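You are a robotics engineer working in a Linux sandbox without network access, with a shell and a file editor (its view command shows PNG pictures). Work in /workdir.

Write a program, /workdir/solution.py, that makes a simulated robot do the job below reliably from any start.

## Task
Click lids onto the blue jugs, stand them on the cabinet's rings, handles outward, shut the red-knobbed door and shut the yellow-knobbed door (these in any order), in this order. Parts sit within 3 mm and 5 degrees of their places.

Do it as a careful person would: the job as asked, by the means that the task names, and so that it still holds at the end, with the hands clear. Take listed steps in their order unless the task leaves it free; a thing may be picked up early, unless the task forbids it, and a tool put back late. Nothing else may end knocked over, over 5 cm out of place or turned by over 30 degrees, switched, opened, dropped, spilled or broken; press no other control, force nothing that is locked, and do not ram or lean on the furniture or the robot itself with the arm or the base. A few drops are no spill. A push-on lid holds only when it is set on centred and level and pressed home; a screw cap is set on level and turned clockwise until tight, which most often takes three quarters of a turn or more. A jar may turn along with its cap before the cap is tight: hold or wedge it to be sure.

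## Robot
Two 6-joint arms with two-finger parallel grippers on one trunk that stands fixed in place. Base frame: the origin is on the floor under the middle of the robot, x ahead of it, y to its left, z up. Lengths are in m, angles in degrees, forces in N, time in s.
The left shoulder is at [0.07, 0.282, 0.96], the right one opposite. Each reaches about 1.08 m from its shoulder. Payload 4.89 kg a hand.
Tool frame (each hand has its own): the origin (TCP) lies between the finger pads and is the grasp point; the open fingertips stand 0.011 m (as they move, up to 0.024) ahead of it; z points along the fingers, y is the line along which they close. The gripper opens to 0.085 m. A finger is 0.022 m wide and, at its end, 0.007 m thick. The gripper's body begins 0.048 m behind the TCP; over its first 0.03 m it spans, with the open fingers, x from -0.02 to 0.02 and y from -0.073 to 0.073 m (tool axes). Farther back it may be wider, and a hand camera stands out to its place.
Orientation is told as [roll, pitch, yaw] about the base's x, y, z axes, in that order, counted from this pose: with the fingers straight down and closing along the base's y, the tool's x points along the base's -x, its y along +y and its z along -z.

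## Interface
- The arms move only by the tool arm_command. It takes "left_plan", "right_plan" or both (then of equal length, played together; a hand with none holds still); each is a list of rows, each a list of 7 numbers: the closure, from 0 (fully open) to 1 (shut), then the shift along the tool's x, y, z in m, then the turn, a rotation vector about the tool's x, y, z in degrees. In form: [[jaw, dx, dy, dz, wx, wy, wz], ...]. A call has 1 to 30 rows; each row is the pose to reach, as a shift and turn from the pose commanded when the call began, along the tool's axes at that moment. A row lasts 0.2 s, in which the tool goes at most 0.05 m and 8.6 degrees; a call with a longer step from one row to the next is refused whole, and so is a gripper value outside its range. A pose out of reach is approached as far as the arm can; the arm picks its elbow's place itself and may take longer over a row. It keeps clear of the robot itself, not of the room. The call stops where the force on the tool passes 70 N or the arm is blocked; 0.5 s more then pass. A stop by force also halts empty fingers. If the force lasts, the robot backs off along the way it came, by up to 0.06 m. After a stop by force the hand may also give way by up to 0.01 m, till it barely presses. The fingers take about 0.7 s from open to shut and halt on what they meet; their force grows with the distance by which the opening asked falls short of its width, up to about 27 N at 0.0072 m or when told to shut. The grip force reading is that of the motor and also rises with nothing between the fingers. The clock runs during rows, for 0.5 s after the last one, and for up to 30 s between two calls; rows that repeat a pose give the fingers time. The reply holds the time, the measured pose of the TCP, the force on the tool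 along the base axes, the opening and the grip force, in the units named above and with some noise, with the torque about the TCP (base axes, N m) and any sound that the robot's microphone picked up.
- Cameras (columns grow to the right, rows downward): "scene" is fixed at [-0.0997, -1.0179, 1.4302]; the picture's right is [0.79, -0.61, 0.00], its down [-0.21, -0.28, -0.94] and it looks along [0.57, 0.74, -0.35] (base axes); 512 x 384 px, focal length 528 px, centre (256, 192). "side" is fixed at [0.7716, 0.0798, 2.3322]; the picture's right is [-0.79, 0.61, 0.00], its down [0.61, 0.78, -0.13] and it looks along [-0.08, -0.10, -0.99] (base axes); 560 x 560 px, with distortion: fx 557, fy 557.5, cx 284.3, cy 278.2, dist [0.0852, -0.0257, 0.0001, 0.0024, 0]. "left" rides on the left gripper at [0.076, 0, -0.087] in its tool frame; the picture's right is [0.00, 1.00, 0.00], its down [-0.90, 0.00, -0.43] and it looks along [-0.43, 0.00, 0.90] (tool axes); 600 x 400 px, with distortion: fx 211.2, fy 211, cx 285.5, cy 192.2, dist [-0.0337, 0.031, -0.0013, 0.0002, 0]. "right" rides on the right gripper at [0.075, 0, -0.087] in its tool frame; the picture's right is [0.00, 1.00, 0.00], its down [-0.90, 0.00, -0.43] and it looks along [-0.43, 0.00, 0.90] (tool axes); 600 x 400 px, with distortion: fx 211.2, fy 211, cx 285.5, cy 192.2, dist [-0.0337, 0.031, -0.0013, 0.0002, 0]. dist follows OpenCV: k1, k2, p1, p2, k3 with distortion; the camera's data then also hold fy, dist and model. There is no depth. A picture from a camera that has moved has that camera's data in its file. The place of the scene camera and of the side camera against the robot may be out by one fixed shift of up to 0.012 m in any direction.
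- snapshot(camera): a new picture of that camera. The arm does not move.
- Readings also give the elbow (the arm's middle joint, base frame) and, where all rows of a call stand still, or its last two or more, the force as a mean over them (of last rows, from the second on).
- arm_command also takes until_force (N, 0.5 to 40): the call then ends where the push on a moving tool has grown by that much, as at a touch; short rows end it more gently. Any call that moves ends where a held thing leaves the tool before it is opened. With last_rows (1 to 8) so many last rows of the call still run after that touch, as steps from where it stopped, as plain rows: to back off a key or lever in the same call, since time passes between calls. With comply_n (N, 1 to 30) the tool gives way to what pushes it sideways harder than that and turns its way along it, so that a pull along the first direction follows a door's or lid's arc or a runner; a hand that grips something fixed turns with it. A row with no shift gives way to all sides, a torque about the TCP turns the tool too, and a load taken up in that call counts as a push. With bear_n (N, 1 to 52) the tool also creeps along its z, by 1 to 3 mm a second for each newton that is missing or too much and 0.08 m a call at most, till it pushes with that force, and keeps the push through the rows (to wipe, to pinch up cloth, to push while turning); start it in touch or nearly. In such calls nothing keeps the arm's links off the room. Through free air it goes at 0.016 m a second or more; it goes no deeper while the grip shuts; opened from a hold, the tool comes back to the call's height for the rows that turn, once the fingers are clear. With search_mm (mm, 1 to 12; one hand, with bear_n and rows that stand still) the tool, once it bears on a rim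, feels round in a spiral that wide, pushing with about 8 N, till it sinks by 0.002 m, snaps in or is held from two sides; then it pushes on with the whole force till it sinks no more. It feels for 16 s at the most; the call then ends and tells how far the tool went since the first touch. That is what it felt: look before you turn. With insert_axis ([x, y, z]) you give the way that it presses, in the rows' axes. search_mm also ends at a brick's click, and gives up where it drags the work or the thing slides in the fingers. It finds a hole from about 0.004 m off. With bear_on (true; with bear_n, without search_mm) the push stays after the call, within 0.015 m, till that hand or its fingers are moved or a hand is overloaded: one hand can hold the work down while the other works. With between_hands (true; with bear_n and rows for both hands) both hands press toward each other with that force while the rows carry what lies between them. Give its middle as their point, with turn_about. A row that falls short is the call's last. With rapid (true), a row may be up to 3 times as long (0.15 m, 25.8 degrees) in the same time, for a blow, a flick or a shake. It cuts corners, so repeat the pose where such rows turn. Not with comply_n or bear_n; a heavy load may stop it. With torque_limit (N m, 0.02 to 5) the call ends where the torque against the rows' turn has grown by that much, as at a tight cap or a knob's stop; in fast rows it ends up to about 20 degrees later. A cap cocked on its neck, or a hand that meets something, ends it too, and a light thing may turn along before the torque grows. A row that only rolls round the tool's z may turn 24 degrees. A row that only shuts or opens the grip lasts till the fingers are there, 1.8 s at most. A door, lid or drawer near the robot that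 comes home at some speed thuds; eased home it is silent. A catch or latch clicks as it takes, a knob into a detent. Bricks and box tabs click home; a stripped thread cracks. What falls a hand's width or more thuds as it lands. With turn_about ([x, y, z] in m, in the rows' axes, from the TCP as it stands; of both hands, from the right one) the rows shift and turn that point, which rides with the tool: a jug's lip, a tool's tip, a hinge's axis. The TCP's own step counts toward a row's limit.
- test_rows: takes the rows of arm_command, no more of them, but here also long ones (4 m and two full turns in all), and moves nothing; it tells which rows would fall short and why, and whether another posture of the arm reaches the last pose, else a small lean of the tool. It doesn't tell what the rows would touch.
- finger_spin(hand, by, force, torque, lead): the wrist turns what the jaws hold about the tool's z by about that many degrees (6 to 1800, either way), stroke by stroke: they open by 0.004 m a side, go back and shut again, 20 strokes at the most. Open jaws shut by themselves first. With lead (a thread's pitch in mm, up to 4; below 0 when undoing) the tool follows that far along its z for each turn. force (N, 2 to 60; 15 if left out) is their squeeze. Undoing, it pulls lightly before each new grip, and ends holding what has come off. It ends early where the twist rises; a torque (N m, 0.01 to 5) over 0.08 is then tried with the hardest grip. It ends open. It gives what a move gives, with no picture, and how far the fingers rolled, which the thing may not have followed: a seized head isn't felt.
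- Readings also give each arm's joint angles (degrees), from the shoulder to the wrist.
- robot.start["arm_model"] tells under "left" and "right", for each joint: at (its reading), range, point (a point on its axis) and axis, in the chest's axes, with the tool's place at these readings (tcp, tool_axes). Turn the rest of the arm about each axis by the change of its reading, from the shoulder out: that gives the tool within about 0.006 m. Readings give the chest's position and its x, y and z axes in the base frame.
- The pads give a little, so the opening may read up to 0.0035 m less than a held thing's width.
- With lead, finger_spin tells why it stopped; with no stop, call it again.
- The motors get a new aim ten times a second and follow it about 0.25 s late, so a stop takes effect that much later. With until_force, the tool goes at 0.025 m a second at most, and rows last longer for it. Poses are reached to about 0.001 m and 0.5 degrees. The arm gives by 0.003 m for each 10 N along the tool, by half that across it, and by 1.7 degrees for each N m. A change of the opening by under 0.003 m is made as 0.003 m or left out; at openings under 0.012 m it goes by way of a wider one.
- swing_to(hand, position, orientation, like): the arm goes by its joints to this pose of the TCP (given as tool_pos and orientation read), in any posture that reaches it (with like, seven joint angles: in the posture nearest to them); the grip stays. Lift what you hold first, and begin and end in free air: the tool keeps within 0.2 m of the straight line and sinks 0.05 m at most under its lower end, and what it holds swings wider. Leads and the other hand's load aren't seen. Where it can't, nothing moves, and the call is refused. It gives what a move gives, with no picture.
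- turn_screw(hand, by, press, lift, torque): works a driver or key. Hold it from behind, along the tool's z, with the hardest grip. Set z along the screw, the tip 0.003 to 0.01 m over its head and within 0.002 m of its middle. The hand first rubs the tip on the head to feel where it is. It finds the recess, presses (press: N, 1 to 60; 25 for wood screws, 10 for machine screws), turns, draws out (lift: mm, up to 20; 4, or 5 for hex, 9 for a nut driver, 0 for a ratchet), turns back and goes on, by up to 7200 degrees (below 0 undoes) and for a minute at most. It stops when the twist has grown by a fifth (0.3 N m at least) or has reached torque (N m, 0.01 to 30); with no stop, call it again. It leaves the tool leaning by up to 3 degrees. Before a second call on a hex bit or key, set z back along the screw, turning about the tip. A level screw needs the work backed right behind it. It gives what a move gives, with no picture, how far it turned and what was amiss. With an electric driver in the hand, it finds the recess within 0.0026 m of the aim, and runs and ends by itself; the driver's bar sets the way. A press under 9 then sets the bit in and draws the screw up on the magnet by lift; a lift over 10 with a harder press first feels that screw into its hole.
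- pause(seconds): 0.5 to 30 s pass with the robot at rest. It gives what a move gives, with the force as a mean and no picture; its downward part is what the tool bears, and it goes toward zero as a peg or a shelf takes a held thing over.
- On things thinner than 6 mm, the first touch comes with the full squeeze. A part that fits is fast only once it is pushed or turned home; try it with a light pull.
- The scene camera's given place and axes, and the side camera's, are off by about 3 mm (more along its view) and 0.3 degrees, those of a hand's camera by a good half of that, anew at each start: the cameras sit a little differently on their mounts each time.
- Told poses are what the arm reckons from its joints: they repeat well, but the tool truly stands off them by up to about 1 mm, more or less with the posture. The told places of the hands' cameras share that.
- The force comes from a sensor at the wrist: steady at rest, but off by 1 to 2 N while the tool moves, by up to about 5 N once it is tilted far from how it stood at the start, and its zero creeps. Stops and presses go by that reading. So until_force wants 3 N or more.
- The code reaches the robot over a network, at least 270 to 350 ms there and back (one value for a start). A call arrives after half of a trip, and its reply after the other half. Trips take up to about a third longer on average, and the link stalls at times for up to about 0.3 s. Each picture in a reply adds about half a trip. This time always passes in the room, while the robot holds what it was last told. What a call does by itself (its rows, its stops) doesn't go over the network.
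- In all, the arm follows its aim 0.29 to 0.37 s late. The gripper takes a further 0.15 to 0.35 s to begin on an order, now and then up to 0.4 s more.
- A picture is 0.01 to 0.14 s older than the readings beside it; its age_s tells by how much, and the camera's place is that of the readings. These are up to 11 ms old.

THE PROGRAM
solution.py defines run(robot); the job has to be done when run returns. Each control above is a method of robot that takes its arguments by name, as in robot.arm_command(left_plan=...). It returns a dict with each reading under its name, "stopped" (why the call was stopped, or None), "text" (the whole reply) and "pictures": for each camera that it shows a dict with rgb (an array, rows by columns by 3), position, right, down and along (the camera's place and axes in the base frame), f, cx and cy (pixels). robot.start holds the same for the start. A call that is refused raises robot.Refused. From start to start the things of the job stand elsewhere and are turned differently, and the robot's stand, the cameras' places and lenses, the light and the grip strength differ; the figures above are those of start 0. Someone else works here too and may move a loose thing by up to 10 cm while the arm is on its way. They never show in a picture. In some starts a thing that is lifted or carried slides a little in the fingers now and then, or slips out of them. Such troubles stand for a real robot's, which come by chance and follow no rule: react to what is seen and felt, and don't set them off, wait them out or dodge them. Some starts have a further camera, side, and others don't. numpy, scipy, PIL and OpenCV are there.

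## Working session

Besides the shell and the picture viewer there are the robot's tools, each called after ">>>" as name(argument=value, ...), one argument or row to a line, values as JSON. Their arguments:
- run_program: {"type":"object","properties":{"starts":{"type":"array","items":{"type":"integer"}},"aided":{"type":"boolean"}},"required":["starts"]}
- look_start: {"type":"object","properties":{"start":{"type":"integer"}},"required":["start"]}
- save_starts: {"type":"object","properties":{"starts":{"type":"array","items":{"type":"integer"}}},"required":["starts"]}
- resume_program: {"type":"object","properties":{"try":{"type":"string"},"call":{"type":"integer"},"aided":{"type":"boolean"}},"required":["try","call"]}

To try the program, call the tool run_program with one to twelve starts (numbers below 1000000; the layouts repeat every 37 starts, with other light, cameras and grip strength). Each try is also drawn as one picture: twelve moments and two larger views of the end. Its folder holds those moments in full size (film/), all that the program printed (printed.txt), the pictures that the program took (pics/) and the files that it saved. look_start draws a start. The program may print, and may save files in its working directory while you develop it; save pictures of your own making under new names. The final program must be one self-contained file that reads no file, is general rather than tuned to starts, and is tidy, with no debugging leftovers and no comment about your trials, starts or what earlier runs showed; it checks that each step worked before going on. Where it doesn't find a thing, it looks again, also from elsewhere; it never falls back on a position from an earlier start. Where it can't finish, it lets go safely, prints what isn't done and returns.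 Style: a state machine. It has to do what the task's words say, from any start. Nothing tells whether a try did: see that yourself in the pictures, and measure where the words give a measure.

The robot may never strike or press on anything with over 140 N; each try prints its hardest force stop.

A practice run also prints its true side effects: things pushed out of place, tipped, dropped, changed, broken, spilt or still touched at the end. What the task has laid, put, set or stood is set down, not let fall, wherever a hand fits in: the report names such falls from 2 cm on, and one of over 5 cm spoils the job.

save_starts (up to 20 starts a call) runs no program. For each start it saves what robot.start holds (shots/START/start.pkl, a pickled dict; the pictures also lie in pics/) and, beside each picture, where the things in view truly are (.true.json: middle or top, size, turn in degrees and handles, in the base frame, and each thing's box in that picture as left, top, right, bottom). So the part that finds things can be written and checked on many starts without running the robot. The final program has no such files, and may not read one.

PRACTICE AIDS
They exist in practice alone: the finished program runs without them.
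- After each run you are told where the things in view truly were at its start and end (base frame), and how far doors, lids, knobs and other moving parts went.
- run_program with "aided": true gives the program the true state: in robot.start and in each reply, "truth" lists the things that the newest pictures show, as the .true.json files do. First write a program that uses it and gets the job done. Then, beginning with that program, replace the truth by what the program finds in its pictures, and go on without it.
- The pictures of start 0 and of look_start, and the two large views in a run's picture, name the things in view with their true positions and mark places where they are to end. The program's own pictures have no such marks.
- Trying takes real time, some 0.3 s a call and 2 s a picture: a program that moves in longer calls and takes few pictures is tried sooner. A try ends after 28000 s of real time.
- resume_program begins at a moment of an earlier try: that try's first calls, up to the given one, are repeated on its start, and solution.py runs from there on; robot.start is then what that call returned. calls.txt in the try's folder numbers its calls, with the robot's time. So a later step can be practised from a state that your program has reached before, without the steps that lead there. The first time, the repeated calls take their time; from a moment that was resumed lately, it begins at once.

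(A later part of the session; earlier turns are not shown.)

```bash
cd /workdir/dev; cat p4_hands.py p7_job.py
```

```text
# -------------------------------------------------------------------------------- driving the arms


class Trouble(Exception):
    """A step did not work out."""


class Shortfall(Trouble):
    """An arm came only part of the way to a pose."""


class Hand:
    """One arm with its gripper and camera: sends poses as rows and keeps the newest readings."""

    ROWS = 30

    def __init__(self, robot, side, readings, chest):
        self.robot, self.side, self.readings = robot, side, readings
        self.kinematics = Kinematics(robot.start['arm_model'][side], chest)
        self.outward = np.sign(self.kinematics.base[1])
        self.park = hand_pose(self.kinematics.base + [0.36, 0.14 * self.outward, 0.24], 15.0 * self.outward)
        self.eye = apply(inverse(self.pose), robot.start['pictures'][side]['position'])
        self.mount = np.eye(4)  # how the camera stands off its told pose
        self.aim = self.pose
        self.opening = FULL_OPENING
        self.heard = ''
        self.load = None
        self.held = None  # the load's pose in the tool's frame

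    @property
    def pose(self):
        pose = shift(*self.readings[self.side + '_tool_pos'])
        angles = self.readings[self.side + '_orientation']
        pose[:3, :3] = Rotation.from_euler('xyz', angles, degrees=True).as_matrix()
        return pose @ FINGERS_DOWN

    @property
    def parked(self):
        return gap(self.pose, self.park)[0] < 0.01

    @property
    def width(self):
        return self.readings[self.side + '_gripper_width']

    @property
    def force(self):
        return np.array(self.readings[self.side + '_ft_force'])

    def holding(self, pose):
        """The tool's pose that brings the load to a pose."""
        return pose @ inverse(self.held)

    def look(self):
        return View(self.robot.snapshot(camera=self.side)['pictures'][self.side], self)

    def send(self, poses, **options):
        """Plays the poses as the rows of one call; returns why it stopped early, if it did."""
        steps = inverse(self.aim) @ np.array(poses)
        turns = Rotation.from_matrix(steps[:, :3, :3]).as_rotvec(degrees=True)
        closure = np.full(len(steps), np.clip(1.0 - self.opening / FULL_OPENING, 0.0, 1.0))
        plan = {self.side + '_plan': np.c_[closure, steps[:, :3, 3], turns].tolist()}
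        try:
            reply = self.robot.arm_command(**plan, **options)
        except self.robot.Refused as refusal:
            raise Trouble(f'the {self.side} arm refused a move: {refusal}') from refusal
        self.readings.update(reply)
        self.heard = ' '.join(line for line in reply['text'].splitlines() if line.startswith('heard'))
        self.aim = self.pose if reply['stopped'] or 'out of reach' in reply['text'] else poses[-1]
        if self.load is not None:
            self.load.pose = self.pose @ self.held
            if 'left the tool' in (reply['stopped'] or ''):
                raise Trouble(f'the {self.load.name} has slipped out of the fingers')
        return reply['stopped']

    def go(self, goal, speed=0.2, tolerance=0.002):
        """Moves straight through free air, easing in and out."""
        for _ in range(3):
            distance, angle = gap(self.aim, goal)
            rows = max(7.5 * distance / speed, angle / 5.3 * max(1.0, 0.12 / speed), 2.0)
            calls = int(np.ceil(rows / (self.ROWS - 1)))
            parts = np.linspace(0.0, 1.0, int(np.ceil(rows / calls)) + 1)[1:]
            for end in along(self.aim, goal, np.arange(1, calls + 1) / calls):
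                stopped = self.send([*along(self.aim, end, parts ** 2 * (3.0 - 2.0 * parts)), end])
                if stopped:
                    raise Trouble(f'the {self.side} arm was stopped: {stopped}')
            distance, angle = gap(self.pose, goal)
            if distance < tolerance and angle < 1.0:
                return
            self.aim = self.pose
        if distance > 0.005 or angle > 3.0:
            raise Shortfall(f'the {self.side} arm fell short of a pose')

    def follow(self, way):
        """Goes through the way points; False if there are none."""
        for pose in way or ():
            self.go(pose, 0.22 if self.load is None else 0.15)
        return bool(way)

    def feel(self, goal, force, step=0.005):
        """Moves straight and slowly until it meets that much force; returns the way that is left."""
        line = between(self.aim, goal, step, 1.0)
        for first in range(0, len(line), self.ROWS):
            if self.send(line[first:first + self.ROWS], until_force=force):
                break
        return gap(self.pose, goal)[0]

    def grip(self, opening):
        if opening != self.opening:
            self.opening = opening
            self.send([self.aim])

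    def press_down(self, sound, limit):
        """Pushes down in small steps up to a force; True if the sound was heard."""
        start = self.aim
        self.send([start] * 2)
        slack = self.force[2]
        for depth in np.arange(0.003, 0.03, 0.003):
            stopped = self.send([shift(z=-depth) @ start] * 3)
            if stopped or sound in self.heard or self.force[2] - slack > limit:
                break
        heard = sound in self.heard
        self.go(shift(z=min(self.pose[2, 3] - start[2, 3], 0.0)) @ start, 0.06)
        return heard


# ------------------------------------------------------------------------------- the state machine


class Job:
    """Each state is a method that returns the next state; any Trouble leads to recover."""

    MOST_TROUBLES = 16
    MOST_MOVES = 36
    MOST_STUCK = 7
    SEEN = 0.33  # the least support of a fit that counts as seeing the thing
    GONE = 0.25
    AJAR = 6.0
    CENTRED = 0.0013
    AREAS = ((0.08, -0.11), (0.30, 0.05), (0.45, -0.05), (0.6, 0.03))
    SEAT_OFFSETS = np.r_[np.zeros((1, 3)), circle(0.0016, 0.0, 6)[[0, 3, 1, 4, 2, 5]]]

    def __init__(self, robot):
        readings = dict(robot.start)
        chest = shift(*readings['chest position'])
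        chest[:3, :3] = np.transpose(readings['chest axes'])
        self.hands = [Hand(robot, side, readings, chest) for side in ('left', 'right')]
        self.scene = Scene()
        self.planner = Planner(self.scene, self.hands, trunk_solids(chest, [hand.kinematics for hand in self.hands]))
        self.move = None
        self.calibrated = False
        self.shut = set()
        self.tries = Counter()

    def run(self):
        state = self.find_cabinet
        while state is not None:
            try:
                state = state()
            except Trouble as trouble:
                print(f'{state.__name__}: {trouble}')
                self.tries['trouble'] += 1
                state = self.recover if self.tries['trouble'] < self.MOST_TROUBLES else self.finish

    # ----- steps that several states share

    def reach(self, hand, goal):
        """Parks the other hand and takes this one to the goal; False if there is no way to it."""
        for other in self.hands:
            if other is not hand and not other.parked:
                if not other.follow(self.planner.route(other, other.park)):
                    raise Trouble(f'the {other.side} arm has no way out')
        return hand.follow(self.planner.route(hand, goal))

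    def travel(self, hand, goal):
        if not self.reach(hand, goal):
            raise Trouble(f'there is no way for the {hand.side} arm')

    def look(self, hand):
        """A new view, in which the things that are not being handled have to be where they were."""
        view = hand.look()
        handled = () if self.move is None else (self.move.thing, self.move.onto)
        arms = [solid for other in self.hands if other is not hand for solid in other.kinematics.solids(other.pose)]
        for thing in self.scene.lids + [jug for jug in self.scene.jugs if not jug.placed]:
            near = np.linalg.norm(thing.middle - view.camera[:3, 3]) < 0.5
            if thing not in handled and near and view.sees(thing.middle + circle(0.02, 0.0, 4)).all():
                found = fit_resting([view], thing, self.scene.screens((thing,)) + arms, NEAR)
                if found.count > 50 and found.support < self.GONE:
                    thing.missed = True
                    raise Trouble(f'a {thing.name} nearby has left its place')
        return view

    def look_from(self, hand, poses):
        """The view from the first of the poses that the hand gets to, in a list; empty if it gets to none."""
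        with contextlib.suppress(Shortfall):
            if not any(self.reach(hand, pose) for pose in poses[:4]):
                return []
        return [self.look(hand)]

    def close_looks(self, thing):
        """Views of a thing from near by and from two sides, by the hand that is nearer to it."""
        hand = min(self.hands, key=lambda hand: np.linalg.norm(hand.kinematics.base - thing.middle))
        away = heading_of(thing.middle - hand.kinematics.base)
        return [view for side in (50.0, -50.0) for view in self.look_from(hand, self.planner.viewpoints(
            hand, thing.middle + circle(0.045, 0.0, 8), 0.3, 20.0, away + side, without=(thing,)))]

    def locate(self, thing, views):
        """Measures where a resting thing is; the newest view has to show it."""
        screens = self.scene.screens((thing,))
        before, thing.pose = thing.pose, fit_again(views, thing, screens).pose
        if fit_resting(views[-1:], thing, screens, NARROW).support < self.SEEN:
            thing.pose, thing.missed = before, True
            raise Trouble(f'a {thing.name} is not where it was')

    def read_doors(self, views):
        for colour in DOOR_SIDE:
            angle = door_angle(views, self.scene, colour)
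            if angle is not None and (angle > self.AJAR or colour not in self.shut):
                self.scene.doors[colour] = angle
                self.shut.discard(colour)

    def check_hold(self):
        """Measures how the load lies in the fingers; returns the view."""
        hand, thing, grasp = self.move.hand, self.move.thing, self.move.grasp
        if hand.width < grasp.width - 0.006:
            raise Trouble('the fingers are empty')
        view = self.look(hand)
        found = fit_held(view, thing, self.scene.screens((thing,)))
        if found.support < self.SEEN:
            raise Trouble('the load is not seen in the fingers')
        thing.pose, hand.held = found.pose, inverse(hand.pose) @ found.pose
        distance, angle = gap(grasp.tool, inverse(hand.held))
        has_to_fit = self.move.onto is not None or self.scene.inside(self.move.target[:3, 3])
        if has_to_fit and max(distance / 0.009, angle / 10.0) > 1.0 + 0.5 * thing.failures[hand, grasp.kind]:
            raise Trouble(f'the {thing.name} has shifted in the fingers and needs a new grip')
        return view

    def true_grasp(self):
        return replace(self.move.grasp, tool=inverse(self.move.hand.held))

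    def lower(self, pose):
        """Lets the load down toward a pose until it is borne; returns how far above the pose that is."""
        hand = self.move.hand
        hand.go(hand.holding(shift(z=0.012) @ pose), 0.08, tolerance=0.0006)
        hand.feel(hand.holding(shift(z=-0.007) @ pose), 3.5, 0.0012)
        return hand.load.pose[2, 3] - pose[2, 3]

    def let_go(self):
        """Opens the fingers and draws the hand back."""
        hand = self.move.hand
        hand.load = None
        hand.grip(self.move.grasp.opening)
        hand.go(hand.aim @ shift(z=-Planner.WAY_IN), 0.1)

    def doors_in_the_way(self):
        return [colour for colour, angle in self.scene.doors.items() if self.scene.free_swing(colour) > angle + 10.0]

    def swing_door(self, colour, angle):
        """Pushes a door round with shut fingertips; returns the hand and whether it was stopped on the way."""
        for hand, poses in self.planner.door_sweeps(colour, angle)[:6]:
            hand.grip(0.0)
            if self.reach(hand, shift(z=0.06) @ poses[0]):
                if hand.feel(poses[0], 5.0) > 0.008:
                    raise Trouble(f'the fingers met something beside the {colour}-knobbed door')
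                return hand, hand.send(poses[1:], until_force=12.0)
        raise Trouble(f'the {colour}-knobbed door is out of reach')

    def check_door(self, hand, colour):
        """Takes a look at a door's knob to see how the door stands."""
        knob = apply(self.scene.door_frame(colour), KNOB) + circle(0.02, 0.0, 4)
        self.read_doors(self.look_from(hand, self.planner.viewpoints(
            hand, knob, 0.27, 28.0, heading_of(self.scene.cabinet[:3, 1]), hand.aim, (colour,))))

    def leave_door_at(self, colour, angle):
        hand, touched = self.swing_door(colour, angle)
        hand.go(shift(z=0.06) @ hand.aim, 0.1)
        self.scene.doors[colour] = angle
        self.shut.discard(colour)
        self.check_door(hand, colour)
        if touched or abs(self.scene.doors[colour] - angle) > 8.0:
            raise Trouble(f'the {colour}-knobbed door did not swing as far as it should')

    def ring_as_seen(self, view):
        """The pose of the jug on the ring that it is bound for, by the rings that a view shows."""
        return cabinet_as_seen([view], self.scene) @ inverse(self.scene.cabinet) @ self.move.target

    def on_ring(self, jug):
        """Whether a jug is to be left as it stands: squarely on a ring, or near it after many tries."""
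        off = inverse(self.scene.nearest_ring(jug)) @ jug.pose
        distance, angle = np.hypot(*off[:2, 3]), abs(heading_of(off[:3, 0]))
        if distance < 0.004 and angle < 4.5:
            return True
        if jug.failures['ring'] < 3 or distance > 0.012 or angle > 15.0:
            return False
        print(f'A jug seems to stand {1000 * distance:.0f} mm and {angle:.0f} degrees off its place.')
        return True

    # ----- states

    def find_cabinet(self):
        for heading, lean in ((-15.0, 28.0), (15.0, 20.0), (-45.0, 20.0), (-15.0, 40.0)):
            views = []
            for hand in self.hands:
                hand.grip(0.0)
                pose = hand_pose((0.52, 0.24 * hand.outward, 1.2), heading * hand.outward, lean)
                views += self.look_from(hand, [pose])
            self.scene.cabinet = find_cabinet(views) if views else None
            if self.scene.cabinet is not None:
                self.read_doors(views)
                return self.survey
        return self.finish

    def survey(self):
        """Looks over the table from above, from further sides as long as a jug or a lid is missing."""
        scene, views = self.scene, []
        remembered = scene.jugs + scene.lids
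        scene.jugs, scene.lids, scene.surveyed = [], [], False
        rings = np.concatenate([apply(scene.ring(index), circle(0.045, 0.0, 6)) for index in range(JUG_COUNT)])
        inward = heading_of(scene.cabinet[:3, 1])
        for swing, tilt, spread in ((0.0, 34.0, 1.0), (60.0, 20.0, 1.15), (-60.0, 45.0, 0.85)):
            for hand in self.hands:
                hand.grip(0.0)
                sights = [] if self.calibrated else [(rings, 0.47, 64.0, inward), (rings, 0.42, 34.0, 70.0),
                                                     (rings, 0.42, 34.0, -70.0)]
                for x, y in self.AREAS:
                    area = np.r_[circle(0.07, 0.02, 6), circle(0.07, 0.1, 6)] + (-hand.outward * spread * x, y, 0.0)
                    sights.append((apply(scene.cabinet, area), 0.43, tilt, inward + swing))
                for sight in sights:
                    views += self.look_from(hand, self.planner.viewpoints(hand, *sight))
            if not self.calibrated:
                self.calibrated = calibrate(views, scene, self.hands).support > self.SEEN
            self.read_doors(views)
            doubtful = take_stock(views, scene, remembered)
            if doubtful:
                views += [view for thing in doubtful for view in self.close_looks(thing)]
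                take_stock(views, scene, remembered)
            if len(scene.jugs) >= JUG_COUNT and len(scene.lids) >= sum(not jug.clicked for jug in scene.jugs):
                break
        scene.surveyed, cabinet = True, cabinet_as_seen(views, scene)
        if gap(cabinet, scene.cabinet)[0] > 0.002:
            scene.cabinet = cabinet
        return self.choose

    def choose(self):
        if sum(jug.placed for jug in self.scene.jugs) == JUG_COUNT:
            return self.inspect
        self.move = None
        if self.doors_in_the_way() and self.tries['open'] < 4:
            return self.open_door
        self.tries['move'] += 1
        if self.tries['move'] > self.MOST_MOVES:
            return self.finish
        self.move = self.planner.next_move()
        if self.move is None:
            self.tries['stuck'] += 1
            if self.tries['stuck'] > self.MOST_STUCK:
                return self.finish
            if self.tries['stuck'] % 3 != 1:
                self.move = self.planner.clearing_move()
        if self.move is None:
            raise Trouble('no move is left that would help')
        return self.approach if self.move.door is None else self.make_way

    def make_way(self):
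        """Swings a door away from the thing that is to be taken."""
        self.leave_door_at(*self.move.door)
        return self.approach

    def approach(self):
        """Finds the thing anew, from above and then from where the fingers start in."""
        hand, thing, grasp = self.move.hand, self.move.thing, self.move.grasp
        back = grasp.tool @ shift(z=-Planner.WAY_IN)
        hand.grip(grasp.opening)
        views = self.look_from(hand, self.planner.viewpoints(
            hand, thing.middle + circle(0.045, 0.0, 8), 0.27, 14.0, near=thing.pose @ back, without=(thing,)))
        if views:
            self.locate(thing, views)
        self.travel(hand, thing.pose @ back)
        self.locate(thing, views + [self.look(hand)])
        hand.go(thing.pose @ back, 0.1)
        return self.take

    def take(self):
        hand, thing, grasp = self.move.hand, self.move.thing, self.move.grasp
        expected = thing.pose
        short = hand.feel(expected @ grasp.tool, 6.0)
        askew = short > 0.008
        if askew and (isinstance(thing, Jug) or short > 0.025):
            raise Trouble('the fingers met something on their way in')
        if askew:
            expected = hand.pose @ inverse(grasp.tool)
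        else:
            self.locate(thing, [self.look(hand)])
            if gap(thing.pose, expected)[0] > 0.006:
                raise Trouble('the thing has moved from between the fingers')
        thing.pose = expected
        hand.grip(0.0)
        if grasp.kind == 'tab' and hand.width > (TAB_WIDTH + TAB_LENGTH) / 2:
            self.let_go()
            thing.turn_tab(90.0)
            return self.choose
        if abs(hand.width - grasp.width) > 0.006:
            raise Trouble('the fingers did not close on the thing')
        hand.load, hand.held = thing, inverse(hand.pose) @ expected
        thing.left.append(expected)
        for pose in self.planner.way_out(expected):
            hand.go(hand.holding(pose), 0.07)
        if askew:
            raise Trouble('the lid lay askew and needs a new grip')
        self.check_hold()
        return self.carry

    def carry(self):
        hand, thing, target, onto = self.move.hand, self.move.thing, self.move.target, self.move.onto
        self.travel(hand, hand.holding(self.planner.way_out(target)[-1]))
        self.check_hold()
        if self.planner.prices(hand, thing, [self.true_grasp()], target, (onto,))[0, 0] == np.inf:
            raise Trouble('the load has swung too far in the fingers')
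        if onto is not None:
            return self.seat_lid
        return self.shelve if self.scene.inside(target[:3, 3]) else self.set_down

    def set_down(self):
        hand, thing = self.move.hand, self.move.thing
        self.lower(self.move.target)
        self.let_go()
        thing.pose = self.move.target
        self.locate(thing, [self.look(hand)])
        return self.choose

    def seat_lid(self):
        """Finds the jug's mouth past the lid and lets the lid down into it, a little aside where it meets the rim."""
        hand, jug, heading = self.move.hand, self.move.onto, heading_of(self.move.target[:3, 0])
        jug.failures[hand, 'seat'] += 1

        def over_seat(height, aside=(0.0, 0.0, 0.0)):
            return hand.holding(standing(*jug.pose[:3, 3] + (LID_SEAT + height) * Z, heading) @ shift(*aside))

        mouth_points = apply(jug.pose, circle(JUG_RIM_RADIUS, JUG_HEIGHT, 16))
        views = self.look_from(hand, self.planner.past_load(self.check_hold(), mouth_points))
        if views:
            self.locate(jug, views)
        self.travel(hand, over_seat(Planner.SEAT_LIFT))
        self.locate(jug, views + [self.check_hold()])
        if not self.scene.steady(jug):
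            raise Trouble('the jug stands too near an edge')
        for aside in self.SEAT_OFFSETS:
            hand.go(over_seat(0.026, aside), 0.05, tolerance=0.0007)
            if hand.feel(over_seat(-0.004, aside), 4.0, 0.0015) < 0.015:
                return self.press_lid
        hand.go(over_seat(Planner.SEAT_LIFT), 0.06)
        raise Trouble("the lid does not go into the jug's mouth")

    def press_lid(self):
        """Presses the lid home; without a snap, a lift tells whether it holds."""
        hand, lid, jug = self.move.hand, self.move.thing, self.move.onto
        snapped = hand.press_down('snap', 36.0)
        seated = hand.aim
        lidded = replace(jug, tab=wrap(heading_of(lid.pose[:3, 0]) - heading_of(jug.pose[:3, 0])))
        if not snapped:
            hand.go(shift(z=Planner.SEAT_LIFT) @ seated, 0.06)
            views, screens = [self.look(hand)], self.scene.screens((jug,))
            lifted = replace(lidded, pose=shift(z=Planner.SEAT_LIFT) @ jug.pose)
            if fit_resting(views, jug, screens).support > fit_resting(views, lifted, screens).support:
                raise Trouble('the lid has not clicked on')
            hand.feel(seated, 4.0, 0.002)
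        jug.tab, jug.clicked = lidded.tab, True
        self.scene.lids.remove(lid)
        self.let_go()
        self.locate(jug, [self.look(hand)])
        return self.choose

    def shelve(self):
        """Takes the jug into the cabinet and stands it on its ring as the camera sees that."""
        hand = self.move.hand
        raised, outside = self.planner.way_out(self.move.target)
        hand.go(hand.holding(outside), 0.08)
        if hand.feel(hand.holding(raised), 6.0) > 0.008:
            raise Trouble('the jug met something on its way into the cabinet')
        if self.lower(self.ring_as_seen(self.check_hold())) > 0.008:
            raise Trouble('the jug does not come down onto its ring')
        hand.load = None
        self.tries['slide'] = 0
        return self.centre

    def centre(self):
        """Frees the jug to see how its foot stands in the ring, and slides it until it is in the middle."""
        hand, jug = self.move.hand, self.move.thing
        hand.grip(self.move.grasp.opening)
        view = self.look(hand)
        ring = self.ring_as_seen(view)
        offset = foot_offset(view, ring)
        if offset is not None and np.hypot(*offset) > self.CENTRED and self.tries['slide'] < 5:
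            self.tries['slide'] += 1
            hand.grip(0.0)
            hand.feel(shift(*-ring[:3, :2] @ offset) @ hand.aim, 8.0, 0.001)
            return self.centre
        self.let_go()
        jug.pose = ring
        self.locate(jug, [self.look(hand)])
        if offset is not None and gap(jug.pose, ring)[0] < 0.007:
            jug.pose[:3, 3] = apply(self.move.target, (*offset, 0.0))
        jug.failures['ring'] += 1
        jug.placed = self.on_ring(jug)
        return self.choose if gap(ring, self.move.target)[0] < 0.005 else self.survey

    def inspect(self):
        """Makes sure from above, before the doors are shut, that every jug stands on its ring."""
        scene, views = self.scene, []
        self.move = None
        tops = np.concatenate([apply(jug.pose, [(r, 0.0, JUG_HEIGHT) for r in (-0.04, 0.08)]) for jug in scene.jugs])
        for hand in self.hands:
            hand.grip(0.0)
            views += self.look_from(hand, self.planner.viewpoints(hand, tops, 0.28, 0.0, without=scene.jugs))
        for jug in scene.jugs if views else ():
            self.locate(jug, views)
            jug.placed = self.on_ring(jug)
        return self.shut_door if all(jug.placed for jug in scene.jugs) else self.choose

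    def open_door(self):
        """Pushes the doors that have swung into the way back open."""
        self.tries['open'] += 1
        for colour in self.doors_in_the_way():
            self.leave_door_at(colour, self.scene.free_swing(colour))
        return self.choose

    def shut_door(self):
        """Eases the next door shut with the fingertips, until they feel it home."""
        scene = self.scene
        colour = next((colour for colour in DOOR_SIDE if colour not in self.shut), None)
        if colour is None:
            return self.finish
        hand, touched = self.swing_door(colour, 0.0)
        outward = scene.door_frame(colour, 0.0)[:3, 1]
        if not touched:
            hand.feel(shift(*-0.014 * outward) @ hand.aim, 5.0, 0.0015)
        fingers = finger_spheres(0.0)
        ajar = clearance_of(apply(hand.pose[None], fingers[:, :3]), fingers[:, 3], scene.door_solids(colour, 0.0))[0]
        hand.go(shift(*0.02 * outward) @ hand.aim, 0.06)
        hand.go(shift(z=0.06) @ hand.aim, 0.1)
        if ajar > 0.004:
            raise Trouble(f'the {colour}-knobbed door did not go home')
        scene.doors[colour] = 0.0
        self.shut.add(colour)
        self.check_door(hand, colour)
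        if colour not in self.shut:
            raise Trouble(f'the {colour}-knobbed door has come open again')
        return self.shut_door

    def put_away(self):
        """Sets the load down at the nearest free place, or straight below where there is no way to one."""
        hand = self.move.hand
        self.back_off(hand)
        refuges = self.planner.refuges(hand, self.true_grasp())
        refuge = next(itertools.islice(refuges, self.tries['refuge'], None), None)
        self.tries['refuge'] += 1
        if refuge is None:
            if hand.feel(shift(z=-0.45) @ hand.aim, 4.0) < 0.005:
                raise Trouble('there is nothing to set the load on')
        else:
            *inner, outer = self.planner.way_out(refuge)
            self.travel(hand, hand.holding(outer))
            for pose in inner:
                hand.feel(hand.holding(pose), 6.0)
            self.lower(refuge)
            hand.load.pose = refuge
        hand.load.missed = refuge is None
        self.let_go()

    def free_hands(self):
        """Sets down what a hand still holds and takes both hands out of the work."""
        if self.move is not None:
            hand = self.move.hand
            if hand.load is not None and hand.width > self.move.grasp.width - 0.006:
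                self.put_away()
            elif hand.load is not None:
                hand.load.missed, hand.load = True, None
            hand.grip(self.move.grasp.opening)
        self.tries['refuge'] = 0
        for hand in self.hands:
            if not hand.parked:
                self.back_off(hand)
        self.travel(self.hands[0], self.hands[0].park)

    def back_off(self, hand):
        for _ in range(4):
            pose = self.planner.way_back(hand)
            if pose is None:
                break
            hand.feel(pose, 10.0)

    def recover(self):
        if self.scene.cabinet is None:
            return self.find_cabinet
        if self.move is not None:
            self.move.thing.failures[self.move.hand, self.move.grasp.kind] += 1
        self.free_hands()
        self.move = None
        return self.survey

    def finish(self):
        """Leaves the hands empty and clear, and tells what is not done."""
        try:
            if self.scene.cabinet is not None:
                self.free_hands()
        except Trouble as trouble:
            print(f'the hands are not clear: {trouble}')
        jugs = self.scene.jugs
        for count, what in ((sum(jug.clicked for jug in jugs), 'without a lid'),
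                            (sum(jug.placed for jug in jugs), 'not on a ring')):
            if count < JUG_COUNT:
                print(f'Not done: {JUG_COUNT - count} of {JUG_COUNT} jugs {what}.')
        for colour in DOOR_SIDE:
            if colour not in self.shut:
                print(f'Not done: the {colour}-knobbed door is not shut.')


def run(robot):
    Job(robot).run()
```

```bash
cd /workdir/dev; cat p6_things.py; cat devlog.py hook.py
```

```text
# --------------------------------------------------------------------------- finding jugs and lids


def lathe(*profile):
    return np.concatenate([circle(radius, height) for radius, height in profile])


def mouth(radius, height):
    """A circle drawn out to a spout opposite the handle."""
    points = circle(1.0, 0.0, 72)
    off_spout = np.degrees(np.arccos(-points[:, 0]))
    return points * (radius + 0.0045 * np.maximum(1.0 - off_spout / 30.0, 0.0) ** 1.5)[:, None] + height * Z


def jug_parts():
    along = unit(np.gradient(HANDLE[:, :2], axis=0))
    corners = [(out * a, side * b) for a, b in ((0.5, 0.3), (0.225, 0.5)) for out in (1, -1) for side in (1, -1)]
    sections = [[(r + out * thick * up, side * wide, h - out * thick * ahead) for out, side in corners]
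                for (r, h, thick, wide), (ahead, up) in zip(HANDLE, along)]
    return [lathe((JUG_FOOT_RADIUS, 0.0), (0.0366, 0.004), (0.0429, 0.12)),
            np.r_[lathe((0.0429, 0.118), (0.0443, 0.121)), mouth(JUG_RIM_RADIUS, JUG_HEIGHT)],
            *(np.array(a + b) for a, b in zip(sections, sections[1:]))]


LID_SHAPE = Shape([lathe((LID_PLUG_RADIUS, 0.0), (LID_PLUG_RADIUS, 0.0205)),
                   lathe((LID_RADIUS, 0.0205), (LID_RADIUS, LID_FLANGE), (0.02, 0.03))], layered=True)
HANDLED_BODY = Shape(jug_parts())
OPEN_JUG_SHAPE = Shape(jug_parts(), [mouth(0.0444, JUG_HEIGHT - 0.0008)], haze=0.5)
LIDDED_JUG_SHAPE = Shape(jug_parts() + [LID_SHAPE.parts[1] + LID_SEAT * Z], haze=0.5)


def shape_of(thing):
    return LID_SHAPE if isinstance(thing, Lid) else LIDDED_JUG_SHAPE if thing.lidded else OPEN_JUG_SHAPE


def fit_resting(views, thing, screens, reaches=WIDE, spread=0.008):
    """Fits the pose of a thing that stands or lies about where it is thought to."""
    if tilt_of(thing.pose) > 1.0:
        middle = shift(*thing.middle)
        centred = inverse(middle) @ thing.pose
        return fit(views, shape_of(thing),
                   lambda values, _: middle @ nudge(values[:6]) @ centred @ nudge([0, 0, 0, 0, 0, values[6]]),
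                   (spread, spread, 0.002, 0.02, 0.02, 0.1, 0.08), screens, reaches)
    found = fit(views, shape_of(thing), lambda values, _: slid(thing.pose, values),
                (spread, spread, 0.0005, 1e-6 if isinstance(thing, Lid) else 0.1), screens, reaches)
    shows_handle = np.sum(found.points[:, 0] > 0.06) >= 6
    found.pose = slid(thing.pose, found.values * [1, 1, 0, shows_handle])
    return found


def fit_again(views, thing, screens):
    """Fits a resting thing close to its known pose, or farther off where that is clearly better."""
    close, far = (fit_resting(views, thing, screens, reaches) for reaches in (NARROW, WIDE))
    return far if far.support > close.support + 0.02 else close


def fit_held(view, thing, screens):
    """Fits the pose of a thing in the fingers, in which it may have slid down or swung."""
    twist, swing, swings = (0.004, 0.004, ()) if isinstance(thing, Lid) else (0.015, 0.06, (10.0, -10.0))

    def attempt(reaches, slide, swing, sunk=0.0, swung=0.0):
        held = turn(Y, swung) @ inverse(view.tool) @ thing.pose
        return fit([view], shape_of(thing),
                   lambda values, _: shift(z=values[6] - sunk) @ view.tool @ nudge(values[:6]) @ held,
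                   (0.0007, 0.001, 0.0007, twist, swing, twist, slide), screens, reaches)

    slips = [(sunk, 0.0) for sunk in (0.0, 0.006, 0.012)] + [(0.002, swung) for swung in swings]
    still = max((attempt(reaches, 0.0005, 0.004) for reaches in (NARROW, WIDE)), key=lambda found: found.support)
    slipped = max((attempt(WIDE, 0.004, swing, *slip) for slip in slips), key=lambda found: found.support)
    return slipped if slipped.support > still.support + 0.08 else still


def handle_turn(views, jug, scene, screens):
    """By how much a supposed jug is to be turned about its axis for its handle to lie on blue."""
    turns, merits = np.arange(0.0, 360.0, 12.0), []
    for degrees in turns:
        turned = replace(jug, pose=jug.pose @ turn(Z, degrees))
        merit = 0.0 if scene.has_room_for(turned) else -np.inf
        for view in views if merit == 0.0 else ():
            points, normals, _ = HANDLED_BODY.outline(view, turned.pose)
            seen = (points[:, 0] > 0.052) & view.sees(apply(turned.pose, points), screens)
            pixels, across = view.project(apply(turned.pose, points[seen])), normals[seen]
            falls = view.sample(view.blue, pixels - 1.5 * across) - view.sample(view.blue, pixels + 3.0 * across)
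            merit += np.sum(np.clip(falls, -0.1, 0.1) - 0.01)
        merits.append(merit)
    return turns[np.argmax(merits)]


def blue_spots(views, scene, window, height, templates, count):
    """The places in a window of the cabinet's plan where, at a height over the board, the pairs of
    points of a template lie inside and outside something blue; each with its template's number."""
    step, margin = 0.005, 22
    (left, right), (front, back) = window
    plan = np.mgrid[left - margin * step:right + margin * step:step,
                    front - margin * step:back + margin * step:step, 0:1][..., 0]
    points = apply(scene.cabinet, np.moveaxis(plan, 0, -1)) + height * Z
    screens = scene.screens()
    maps = np.float32([np.where(view.sees(points, screens), view.sample(view.blue, view.project(points)), np.nan)
                       for view in views])

    def offset(point):
        i, j = np.round(np.divide(point[:2], step)).astype(int) + margin
        return maps[:, i:maps.shape[1] - 2 * margin + i, j:maps.shape[2] - 2 * margin + j]

    votes = []
    for inner, outer in templates:
        total, seen = 0.0, len(inner) / 2
        for a, b in zip(inner, outer):
            fall = np.clip(offset(a) - offset(b), -0.1, 0.1)
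            total, seen = total + np.nansum(fall, axis=0), seen + np.isfinite(fall).sum(axis=0)
        votes.append(total / seen)
    best = np.max(votes, axis=0)
    peaks = np.argwhere((best == ndimage.maximum_filter(best, 11)) & (best > 0.025))
    peaks = peaks[np.argsort(-best[tuple(peaks.T)])[:count]]
    return zip(points[tuple(peaks.T + margin)], np.argmax(votes, axis=0)[tuple(peaks.T)])


def guesses(views, scene):
    """Supposed things that would explain the blue spots on the table, and in and on the cabinet."""
    discs = [(circle(0.039, 0.0, 24), circle(0.055, 0.0, 24))]
    border = np.array([(x, y, 0.0) for x in (-1.0, -0.5, 0.0, 0.5, 1.0) for y in (-1.0, 0.0, 1.0)
                       if abs(x) == 1.0 or y])
    outer = border * [0.06, 0.06, 0.0] + 0.04 * X * border * (border[:, 1:2] == 0.0)
    headings = np.arange(0, 180, 15)
    oblongs = [[apply(turn(Z, heading), points) for points in (border * [0.06, 0.028, 0.0], outer)]
               for heading in headings]
    table = (-0.85, 0.85), (TABLE_EDGE - 0.03, 0.3)
    cabinet = (-CABINET_HALF_WIDTH, CABINET_HALF_WIDTH), (0.0, CABINET_DEPTH)
    for window, level, count in ((table, -BOARD_THICKNESS / 3, 7), (cabinet, CABINET_FLOOR, 3),
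                                 (cabinet, CABINET_HEIGHT, 1)):

        def places(height, templates):
            for (x, y, z), k in blue_spots(views, scene, window, level + height, templates, count):
                top = scene.top_under((x, y, z), 0.03) if window is table else z - height
                yield x, y, top, headings[k] + heading_of(scene.cabinet[:3, 0])

        yield from (Lid(standing(*place)) for place in places(LID_FLANGE, discs))
        yield from (Jug(standing(*place)) for place in places(JUG_HEIGHT + 0.003, discs))
        for way in ('left', 'on handle', 'propped'):
            for *point, heading in places(LYING_WAYS[way][0], oblongs):
                yield from (Jug(lying(*point, heading + back, way)) for back in (0, 180))


def shows_lid(views, pose, screens):
    """Whether the views show the deep blue of a lid where one at that pose would be."""
    points = apply(pose, circle(0.025, LID_FLANGE, 12))
    blues = np.concatenate([np.zeros(2)] + [view.sample(view.blue, view.project(points[view.sees(points, screens)]))
                                            for view in views])
    return np.median(blues) > 0.28


def tab_turn(views, pose, screens):
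    """By how much the tab of a lid is turned from the x axis of its pose."""
    turns = np.arange(-90.0, 90.0, 3.0)
    frames = np.array([pose @ turn(Z, degrees) for degrees in turns])
    edges = [((-0.013, -0.006, 0.0455), (0.013, -0.006, 0.0455), 8),
             ((-0.013, 0.006, 0.0455), (0.013, 0.006, 0.0455), 8),
             ((-0.015, 0.006, 0.029), (0.015, 0.006, 0.029), 9),
             ((0.016, -0.005, 0.029), (0.016, 0.005, 0.029), 3)]
    merits = np.zeros(len(turns))
    for view in views:
        eye = inverse(frames) @ view.camera[:, 3]
        for a, b, count in edges:
            facing = np.c_[np.sign(eye[:, :2]), np.ones(len(turns))][:, None]
            points = apply(frames, np.linspace(a, b, count) * facing)
            pixels = view.project(points)
            across = 1.2 * unit(pixels[:, -1:] - pixels[:, :1])[..., ::-1] * [1.0, -1.0]
            steps = (view.sample(view.light, pixels + across) - view.sample(view.light, pixels - across))
            merits += count * np.sqrt(abs(np.mean(steps * view.sees(points, screens), axis=1)))
    return turns[ndimage.gaussian_filter1d(merits, 1.0, mode='wrap').argmax()]


def door_angle(views, scene, colour):
    """How far a door stands open, by its knob; None if the views don't show the knob."""
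    angles = np.arange(-3.0, DOOR_STOP + 3.0, 0.5)
    knobs = np.array([apply(scene.door_frame(colour, angle), KNOB) for angle in angles])
    merits = np.zeros(len(angles))
    for view in views:
        tint = view.colours[colour]
        size = view.focal[0] * KNOB_RADIUS / np.linalg.norm(knobs - view.camera[:3, 3], axis=1)
        inner, outer = (view.sample(tint, view.project(knobs)[:, None]
                                    + size[:, None, None] * circle(radius, 0.0, 12)[:, :2]) for radius in (0.45, 1.9))
        merits += np.maximum(inner.mean(axis=1) - np.percentile(outer, 75, axis=1) - 0.02, 0.0) * view.sees(knobs)
    best = merits.argmax()
    near = (abs(angles - angles[best]) < 6.0) * np.maximum(merits - merits[best] / 2, 0.0)
    return float(np.clip(near @ angles / near.sum(), 0.0, DOOR_STOP)) if merits[best] > 0.08 else None


def nearest_views(views, thing, screens):
    showing = [view for view in views if view.sees(thing.middle + circle(0.04, 0.0, 6), screens).mean() > 0.4]
    return sorted(showing, key=lambda view: np.linalg.norm(view.camera[:3, 3] - thing.middle))[:4]


def merit_of(found):
    return found.support * min(1.0, found.count / 80)


def sightings(views, scene):
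    """The jugs and lids that the views may show, each with its merit."""
    screens = scene.screens()
    for thing in guesses(views, scene):
        near = nearest_views(views, thing, screens)
        found = fit_resting(near, thing, screens)
        if isinstance(thing, Jug) and merit_of(found) > 0.2:
            pose = found.pose @ turn(Z, handle_turn(near, Jug(found.pose), scene, screens))
            found, tab = max(((fit_resting(near, Jug(pose, tab), screens), tab) for tab in (None, 0.0)),
                             key=lambda pair: merit_of(pair[0]))
            found = fit_again(near, Jug(found.pose, tab), screens)
        thing.pose = found.pose
        if merit_of(found) > 0.4 and scene.has_room_for(thing):
            lid = thing.pose if isinstance(thing, Lid) else thing.pose @ thing.seat()
            if shows_lid(near, lid, screens):
                thing.turn_tab(tab_turn(near, lid, screens))
            elif isinstance(thing, Lid):
                continue
            yield merit_of(found), thing


def take_stock(views, scene, remembered):
    """Puts the jugs and lids that the views show into the scene, with what is remembered of them;
    returns those that call for a closer look."""
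    scene.jugs, scene.lids = [], []
    candidates = list(sightings(views, scene))
    for thing in remembered:
        screens = Scene(scene.cabinet, scene.doors, [other for other in remembered if other is not thing]).screens()
        found = fit_again(nearest_views(views, thing, screens), thing, screens)
        if merit_of(found) > 0.45 and scene.rests(thing) and not thing.missed:
            thing.pose = found.pose
            candidates.append((merit_of(found) + 0.1, thing))
    doubtful = []
    for merit, thing in sorted(candidates, key=lambda candidate: -candidate[0]):
        kind = scene.jugs if isinstance(thing, Jug) else scene.lids
        if len(kind) < JUG_COUNT and all(np.linalg.norm((thing.middle - other.middle) * [1.0, 1.0, 0.4]) > 0.07
                                         for other in scene.jugs + scene.lids):
            kind.append(thing)
            if thing not in remembered and (merit < 0.55 or not thing.upright):
                doubtful.append(thing)
    lost = [thing for thing in remembered if isinstance(thing, Jug) and thing not in scene.jugs]
    lid_came_off = len(scene.lids) > JUG_COUNT - sum(getattr(thing, 'clicked', False) for thing in remembered)
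    for jug in scene.jugs:
        if jug not in remembered and lost:
            old = min(lost, key=lambda old: np.linalg.norm(old.middle - jug.middle) + (old.lidded != jug.lidded))
            lost.remove(old)
            jug.failures, jug.clicked = old.failures, old.clicked and (jug.lidded or not lid_came_off)
            if jug.clicked and not (jug.lidded and jug.upright):
                jug.tab = old.tab
        if not jug.clicked:
            jug.tab, screens = None, scene.screens((jug,))
            near, seat = nearest_views(views, jug, screens), jug.pose @ jug.seat()
            if jug.upright and shows_lid(near, seat, screens):
                scene.lids.append(Lid(seat @ turn(Z, tab_turn(near, seat, screens))))
    return doubtful


def cabinet_as_seen(views, scene):
    """The pose of the cabinet, which a push may have shifted, by the rings that the views show."""
    found = fit(views, RINGS, lambda values, _: slid(scene.cabinet, values), (0.005, 0.005, 0.0003, 0.005),
                scene.screens())
    return found.pose if found.support > 0.55 and found.count >= 20 else scene.cabinet


def foot_offset(view, ring):
    """Where a jug's foot stands in the frame of its ring, by the gap that shows between the foot
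    and the ring's line; None if the view doesn't show that."""
    radii, gaps = np.arange(0.025, 0.052, 0.0004), np.arange(0.0, 0.0125, 0.0002)
    line = RING_RADIUS + np.arange(-0.003, 0.0031, 0.0002)[:, None, None]
    foot, inner, outer = line - gaps[:, None], line - RING_LINE / 2, line + RING_LINE / 2
    centred_gap, blur = RING_RADIUS - JUG_FOOT_RADIUS + 0.0006, 1.1
    offsets = np.mgrid[-0.005:0.0051:0.0001, -0.005:0.0051:0.0001].reshape(2, -1).T
    misfits = []
    for way in circle(1.0, 0.0, 90)[np.arange(-16, 17)]:
        points = apply(ring, way * radii[:, None])
        if not view.sees(points).all():
            continue
        pixels = view.project(points)
        beside = view.project(apply(ring, way * radii[0] + 0.001 * np.cross(Z, way)))
        width = blur * np.ptp(radii) / abs(np.linalg.det([pixels[-1] - pixels[0], unit(beside - pixels[0])]))
        body, band_start, band_end = (special.ndtr((edge - radii) / width)
                                      for edge in (foot, np.maximum(inner, foot), outer))
        model = np.stack([np.ones_like(body), band_end - band_start, body], -1)
        profile = view.sample(view.blue, pixels)
        shares = profile @ model
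        blues = np.linalg.solve(np.swapaxes(model, -1, -2) @ model + 1e-6 * np.eye(3), shares[..., None])[..., 0]
        errors = (profile @ profile - np.sum(blues * shares, -1) * (blues[..., 1:] >= 0.0).all(-1)).min(axis=0)
        misfits.append(np.interp(centred_gap - offsets @ way[:2], gaps, np.log(errors / errors.min())))
    misfit = np.mean(misfits, axis=0) if len(misfits) >= 15 else np.ones(1)
    return offsets[misfit.argmin()] if misfit.min() < 0.7 else None


# ---- DEV LOGGING
import pickle, time, sys, traceback, copy
np.set_printoptions(precision=1, suppress=True, linewidth=200)
LOG = open('log.txt', 'w'); REC = []; CALLS = [0]; JOB = [None]; T0 = time.time()
def log(*a): print(*a, file=LOG, flush=True)
def short(t): return 'touch' if t and 'as much as was asked' in t else t
class Proxy:
    def __init__(s, robot): s.r = robot; s.start = robot.start; s.Refused = robot.Refused; s.truth = None; s.time = 0
    def arm_command(s, **k):
        rep = s.r.arm_command(**k); CALLS[0] += 1; s.time = rep['time']
        side = 'left' if 'left_plan' in k else 'right'
        h = [l for l in rep['text'].splitlines() if l.startswith('heard')]
        if rep['stopped'] or h: log('      #%d %s stop=%r F=%s w=%.4f %s' % (CALLS[0], side[0], short(rep["stopped"]), np.array(rep[side + '_ft_force']), rep[side + '_gripper_width'], h), np.array(rep[side + '_tool_pos']) * 1000 if short(rep['stopped']) not in (None, 'touch') else '')
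        return rep
    def snapshot(s, **k):
        rep = s.r.snapshot(**k); CALLS[0] += 1; s.truth = rep.get('truth'); s.pic = dict(rep['pictures'][k['camera']]); s.pic.pop('rgb'); return rep
def plain(t): return dict(kind=type(t).__name__, pose=t.pose.copy(), tab=getattr(t, 'tab', None), clicked=getattr(t, 'clicked', None), id=id(t))
_look = Hand.look
def look(hand):
    v = _look(hand); v.n = CALLS[0]; v.truth = hand.robot.truth; S = JOB[0].scene
    REC.append(dict(n=v.n, pic=hand.robot.pic, side=hand.side, tool=hand.pose, width=hand.width, mount=hand.mount.copy(), truth=v.truth, state=JOB[0].now,
                    cabinet=S.cabinet, doors=dict(S.doors), things=[plain(t) for t in S.jugs + S.lids], load=id(hand.load), thing=id(JOB[0].move.thing) if JOB[0].move else None,
                    kind=JOB[0].move.grasp.kind if JOB[0].move else None))
    pickle.dump(REC, open('dump.pkl', 'wb'))
    return v
Hand.look = look
def err(thing, T, pose=None):
    if not T: return ''
    pose = thing.pose if pose is None else pose
    isjug = isinstance(thing, Jug); c = apply(pose, [0.0178, 0, 0.0735] if isjug else [0, 0, 0.023])
    C = [t for t in T if t['name'] == ('small blue jug' if isjug else 'blue lid')]
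    if not C: return 'not in truth'
    t = min(C, key=lambda t: np.linalg.norm(t['centre'] - c))
    return 'err %s %s dyaw %.0f tilt %s/%.0f' % (((c - t['centre']) * 1000), ((apply(pose, [0.0805, 0, 0.093]) - t['handles'][0]) * 1000) if isjug else '',
        wrap(2 * (heading_of(pose[:3, 1]) - t['yaw'])) / 2, t['tilt'], tilt_of(pose))
_locate = Job.locate
def locate(s, thing, views):
    before = thing.pose; scr = s.scene.screens((thing,)); f = fit_again(views, thing, scr); g = fit_resting(views[-1:], replace(thing, pose=f.pose), scr, NARROW)
    log('    locate #%d %s n%d sup %.2f/%.2f cnt %d moved %s %.1fdeg' % (views[-1].n, type(thing).__name__, len(views), f.support, g.support, g.count, (f.pose - before)[:3, 3] * 1000, gap(f.pose, before)[1]), err(thing, views[-1].truth, f.pose))
    _locate(s, thing, views)
Job.locate = locate
_fit_held = fit_held
def fit_held(view, thing, screens):
    f = _fit_held(view, thing, screens)
    log('    held #%d %s sup %.2f cnt %d w %.4f Fz %.1f moved %s %.1fdeg' % (view.n, type(thing).__name__, f.support, f.count, view.hand.width, view.hand.force[2], (f.pose - thing.pose)[:3, 3] * 1000, gap(f.pose, thing.pose)[1]), err(thing, view.truth, f.pose))
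    return f
_ring = cabinet_as_seen
def cabinet_as_seen(views, scene):
    c = scene.cabinet; r = _ring(views, scene); log('    cabinet seen off', (inverse(c) @ r)[:3, 3] * 1000); return r
_foot = foot_offset
def foot_offset(view, ring):
    r = _foot(view, ring); T = [t for t in view.truth or [] if t['name'] == 'blue lid']
    log('    foot #%d' % view.n, None if r is None else r * 1000, 'true', min([apply(inverse(ring), t['centre'])[:2] * 1000 for t in T], key=np.linalg.norm) if T else ''); return r
_on = Job.on_ring
def on_ring(s, jug):
    o = inverse(s.scene.nearest_ring(jug)) @ jug.pose; r = _on(s, jug); log('    off ring', o[:3, 3] * 1000, '%.1fdeg' % heading_of(o[:3, 0]), r); return r
Job.on_ring = on_ring
_door = door_angle
def door_angle(views, scene, colour):
    r = _door(views, scene, colour); log('    door', colour, r, [t['now'] for t in (views[-1].truth or []) if colour in t['name'] and 'now' in t] if views else ''); return r
_lower = Job.lower
def lower(s, pose):
    r = _lower(s, pose); log('    lowered to %.1f' % (r * 1000)); return r
Job.lower = lower
_feel = Hand.feel
def feel(h, goal, force, step=0.005):
    r = _feel(h, goal, force, step)
    if r > 0.002: log('    feel left %.1f' % (r * 1000))
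    return r
Hand.feel = feel
_stock = take_stock
def take_stock(views, scene, remembered):
    R = _stock(views, scene, remembered); T = [t for v in views for t in (v.truth or [])]
    log('  stock from %d views; doors %s cabinet %s %.1f' % (len(views), scene.doors, scene.cabinet[:3, 3] * 1000, heading_of(scene.cabinet[:3, 0])), [(t['pivot'], t['now']) for t in {t['name']: t for t in T if 'door' in t['name']}.values()])
    for t in scene.jugs + scene.lids: log('    ', type(t).__name__, scene.local(t.pose[:3, 3]) * 1000, 'kept' * (t in remembered), getattr(t, 'tab', ''), getattr(t, 'clicked', ''), 'DOUBT' * (t in R), err(t, T))
    return R
def desc(S, m):
    t = m.target; l = S.local(t[:3, 3]); tool = m.thing.pose @ m.grasp.tool; f = S.local(m.thing.pose[:3, 3])
    return '%s %s %s %.0f>%.0f (%.2f,%.2f)>(%.2f,%.2f) %s c%.1f' % (m.hand.side, type(m.thing).__name__, m.grasp.kind, 180 - tilt_of(tool), 180 - tilt_of(t @ m.grasp.tool), f[0], f[1], l[0], l[1], 'lie' * int(tilt_of(t) > 30), m.cost)
def wrap_state(name):
    f = getattr(Job, name)
    def g(s):
        s.now = name; log('%s #%d t=%.0f real=%.0f' % (name.upper() if name == 'approach' else ' ' + name, CALLS[0], s.hands[0].robot.time, time.time() - T0), desc(s.scene, s.move) if name == 'approach' else '')
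        if time.time() - T0 > CAP and name != 'finish': log('TIME CAP'); return s.finish
        try: return f(s)
        except Trouble as e: log('TROUBLE', name, e); raise
    g.__name__ = name; setattr(Job, name, g)
for _n in 'find_cabinet survey choose approach take carry set_down seat_lid press_lid shelve centre inspect make_way open_door shut_door recover finish'.split(): wrap_state(_n)
CAP = 2600; Job.MOST_TROUBLES = 10
def run(robot):
    JOB[0] = Job(Proxy(robot))
    try: JOB[0].run()
    except Exception: log('CRASH', traceback.format_exc()); raise
    log('END', dict(JOB[0].tries), 'real=%.0f' % (time.time() - T0))


# ---- DEV HOOK: a forced drop on one long carry
DROP = dict(done=False)
_follow = Hand.follow
def follow(hand, way):
    job = JOB[0]
    if 'rng' not in DROP:
        DROP['rng'] = rng = np.random.default_rng(int(np.sum(hand.robot.start['pictures']['left']['rgb'][::7, ::7].astype(np.int64))) + SALT)
        DROP['kind'] = rng.choice(KINDS); DROP['skip'] = int(rng.integers(2)); log('HOOK', DROP['kind'], DROP['skip'])
    if way and job.now == 'carry' and not DROP['done'] and hand.load is not None:
        kind = 'lid' if isinstance(hand.load, Lid) else 'jug'
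        pts = [hand.aim] + list(way); seg = np.array([gap(a, b)[0] for a, b in zip(pts, pts[1:])])
        if kind == DROP['kind'] and seg.sum() > 0.3:
            DROP['skip'] -= 1
            if DROP['skip'] < 0:
                DROP['done'] = True
                at = DROP['rng'].uniform(0.08, 0.85) * seg.sum(); k = int(np.searchsorted(np.cumsum(seg), at))
                for p in way[:k]: hand.go(p, 0.15)
                part = 1 - (np.cumsum(seg)[k] - at) / seg[k]
                line = between(pts[k], pts[k + 1], 0.022, 4.0); m = int(part * len(line))
                if m > 22: hand.go(line[m - 8], 0.15); line = line[m - 7:]; m = 7
                line = line[:m + 4]; steps = inverse(hand.aim) @ line
                rows = np.c_[np.where(np.arange(len(line)) >= m - 1, 0.0 if job.move.grasp.kind == 'body' else 0.55, 1.0), steps[:, :3, 3], Rotation.from_matrix(steps[:, :3, :3]).as_rotvec(degrees=True)]
                rep = hand.robot.arm_command(**{hand.side + '_plan': rows.tolist()}); hand.readings.update(rep); hand.aim = hand.pose
                hand.load.pose = line[min(m, len(line) - 1)] @ hand.held
                log('FORCED DROP at', job.scene.local(hand.load.pose[:3, 3]) * 1000, job.move.grasp.kind)
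                hand.opening = 0.04; hand.grip(0.0); hand.load.missed = True; hand.load = None
                raise Trouble('forced drop')
    return _follow(hand, way)
Hand.follow = follow
SALT = 0; KINDS = ['jug', 'jug', 'jug', 'lid']
```

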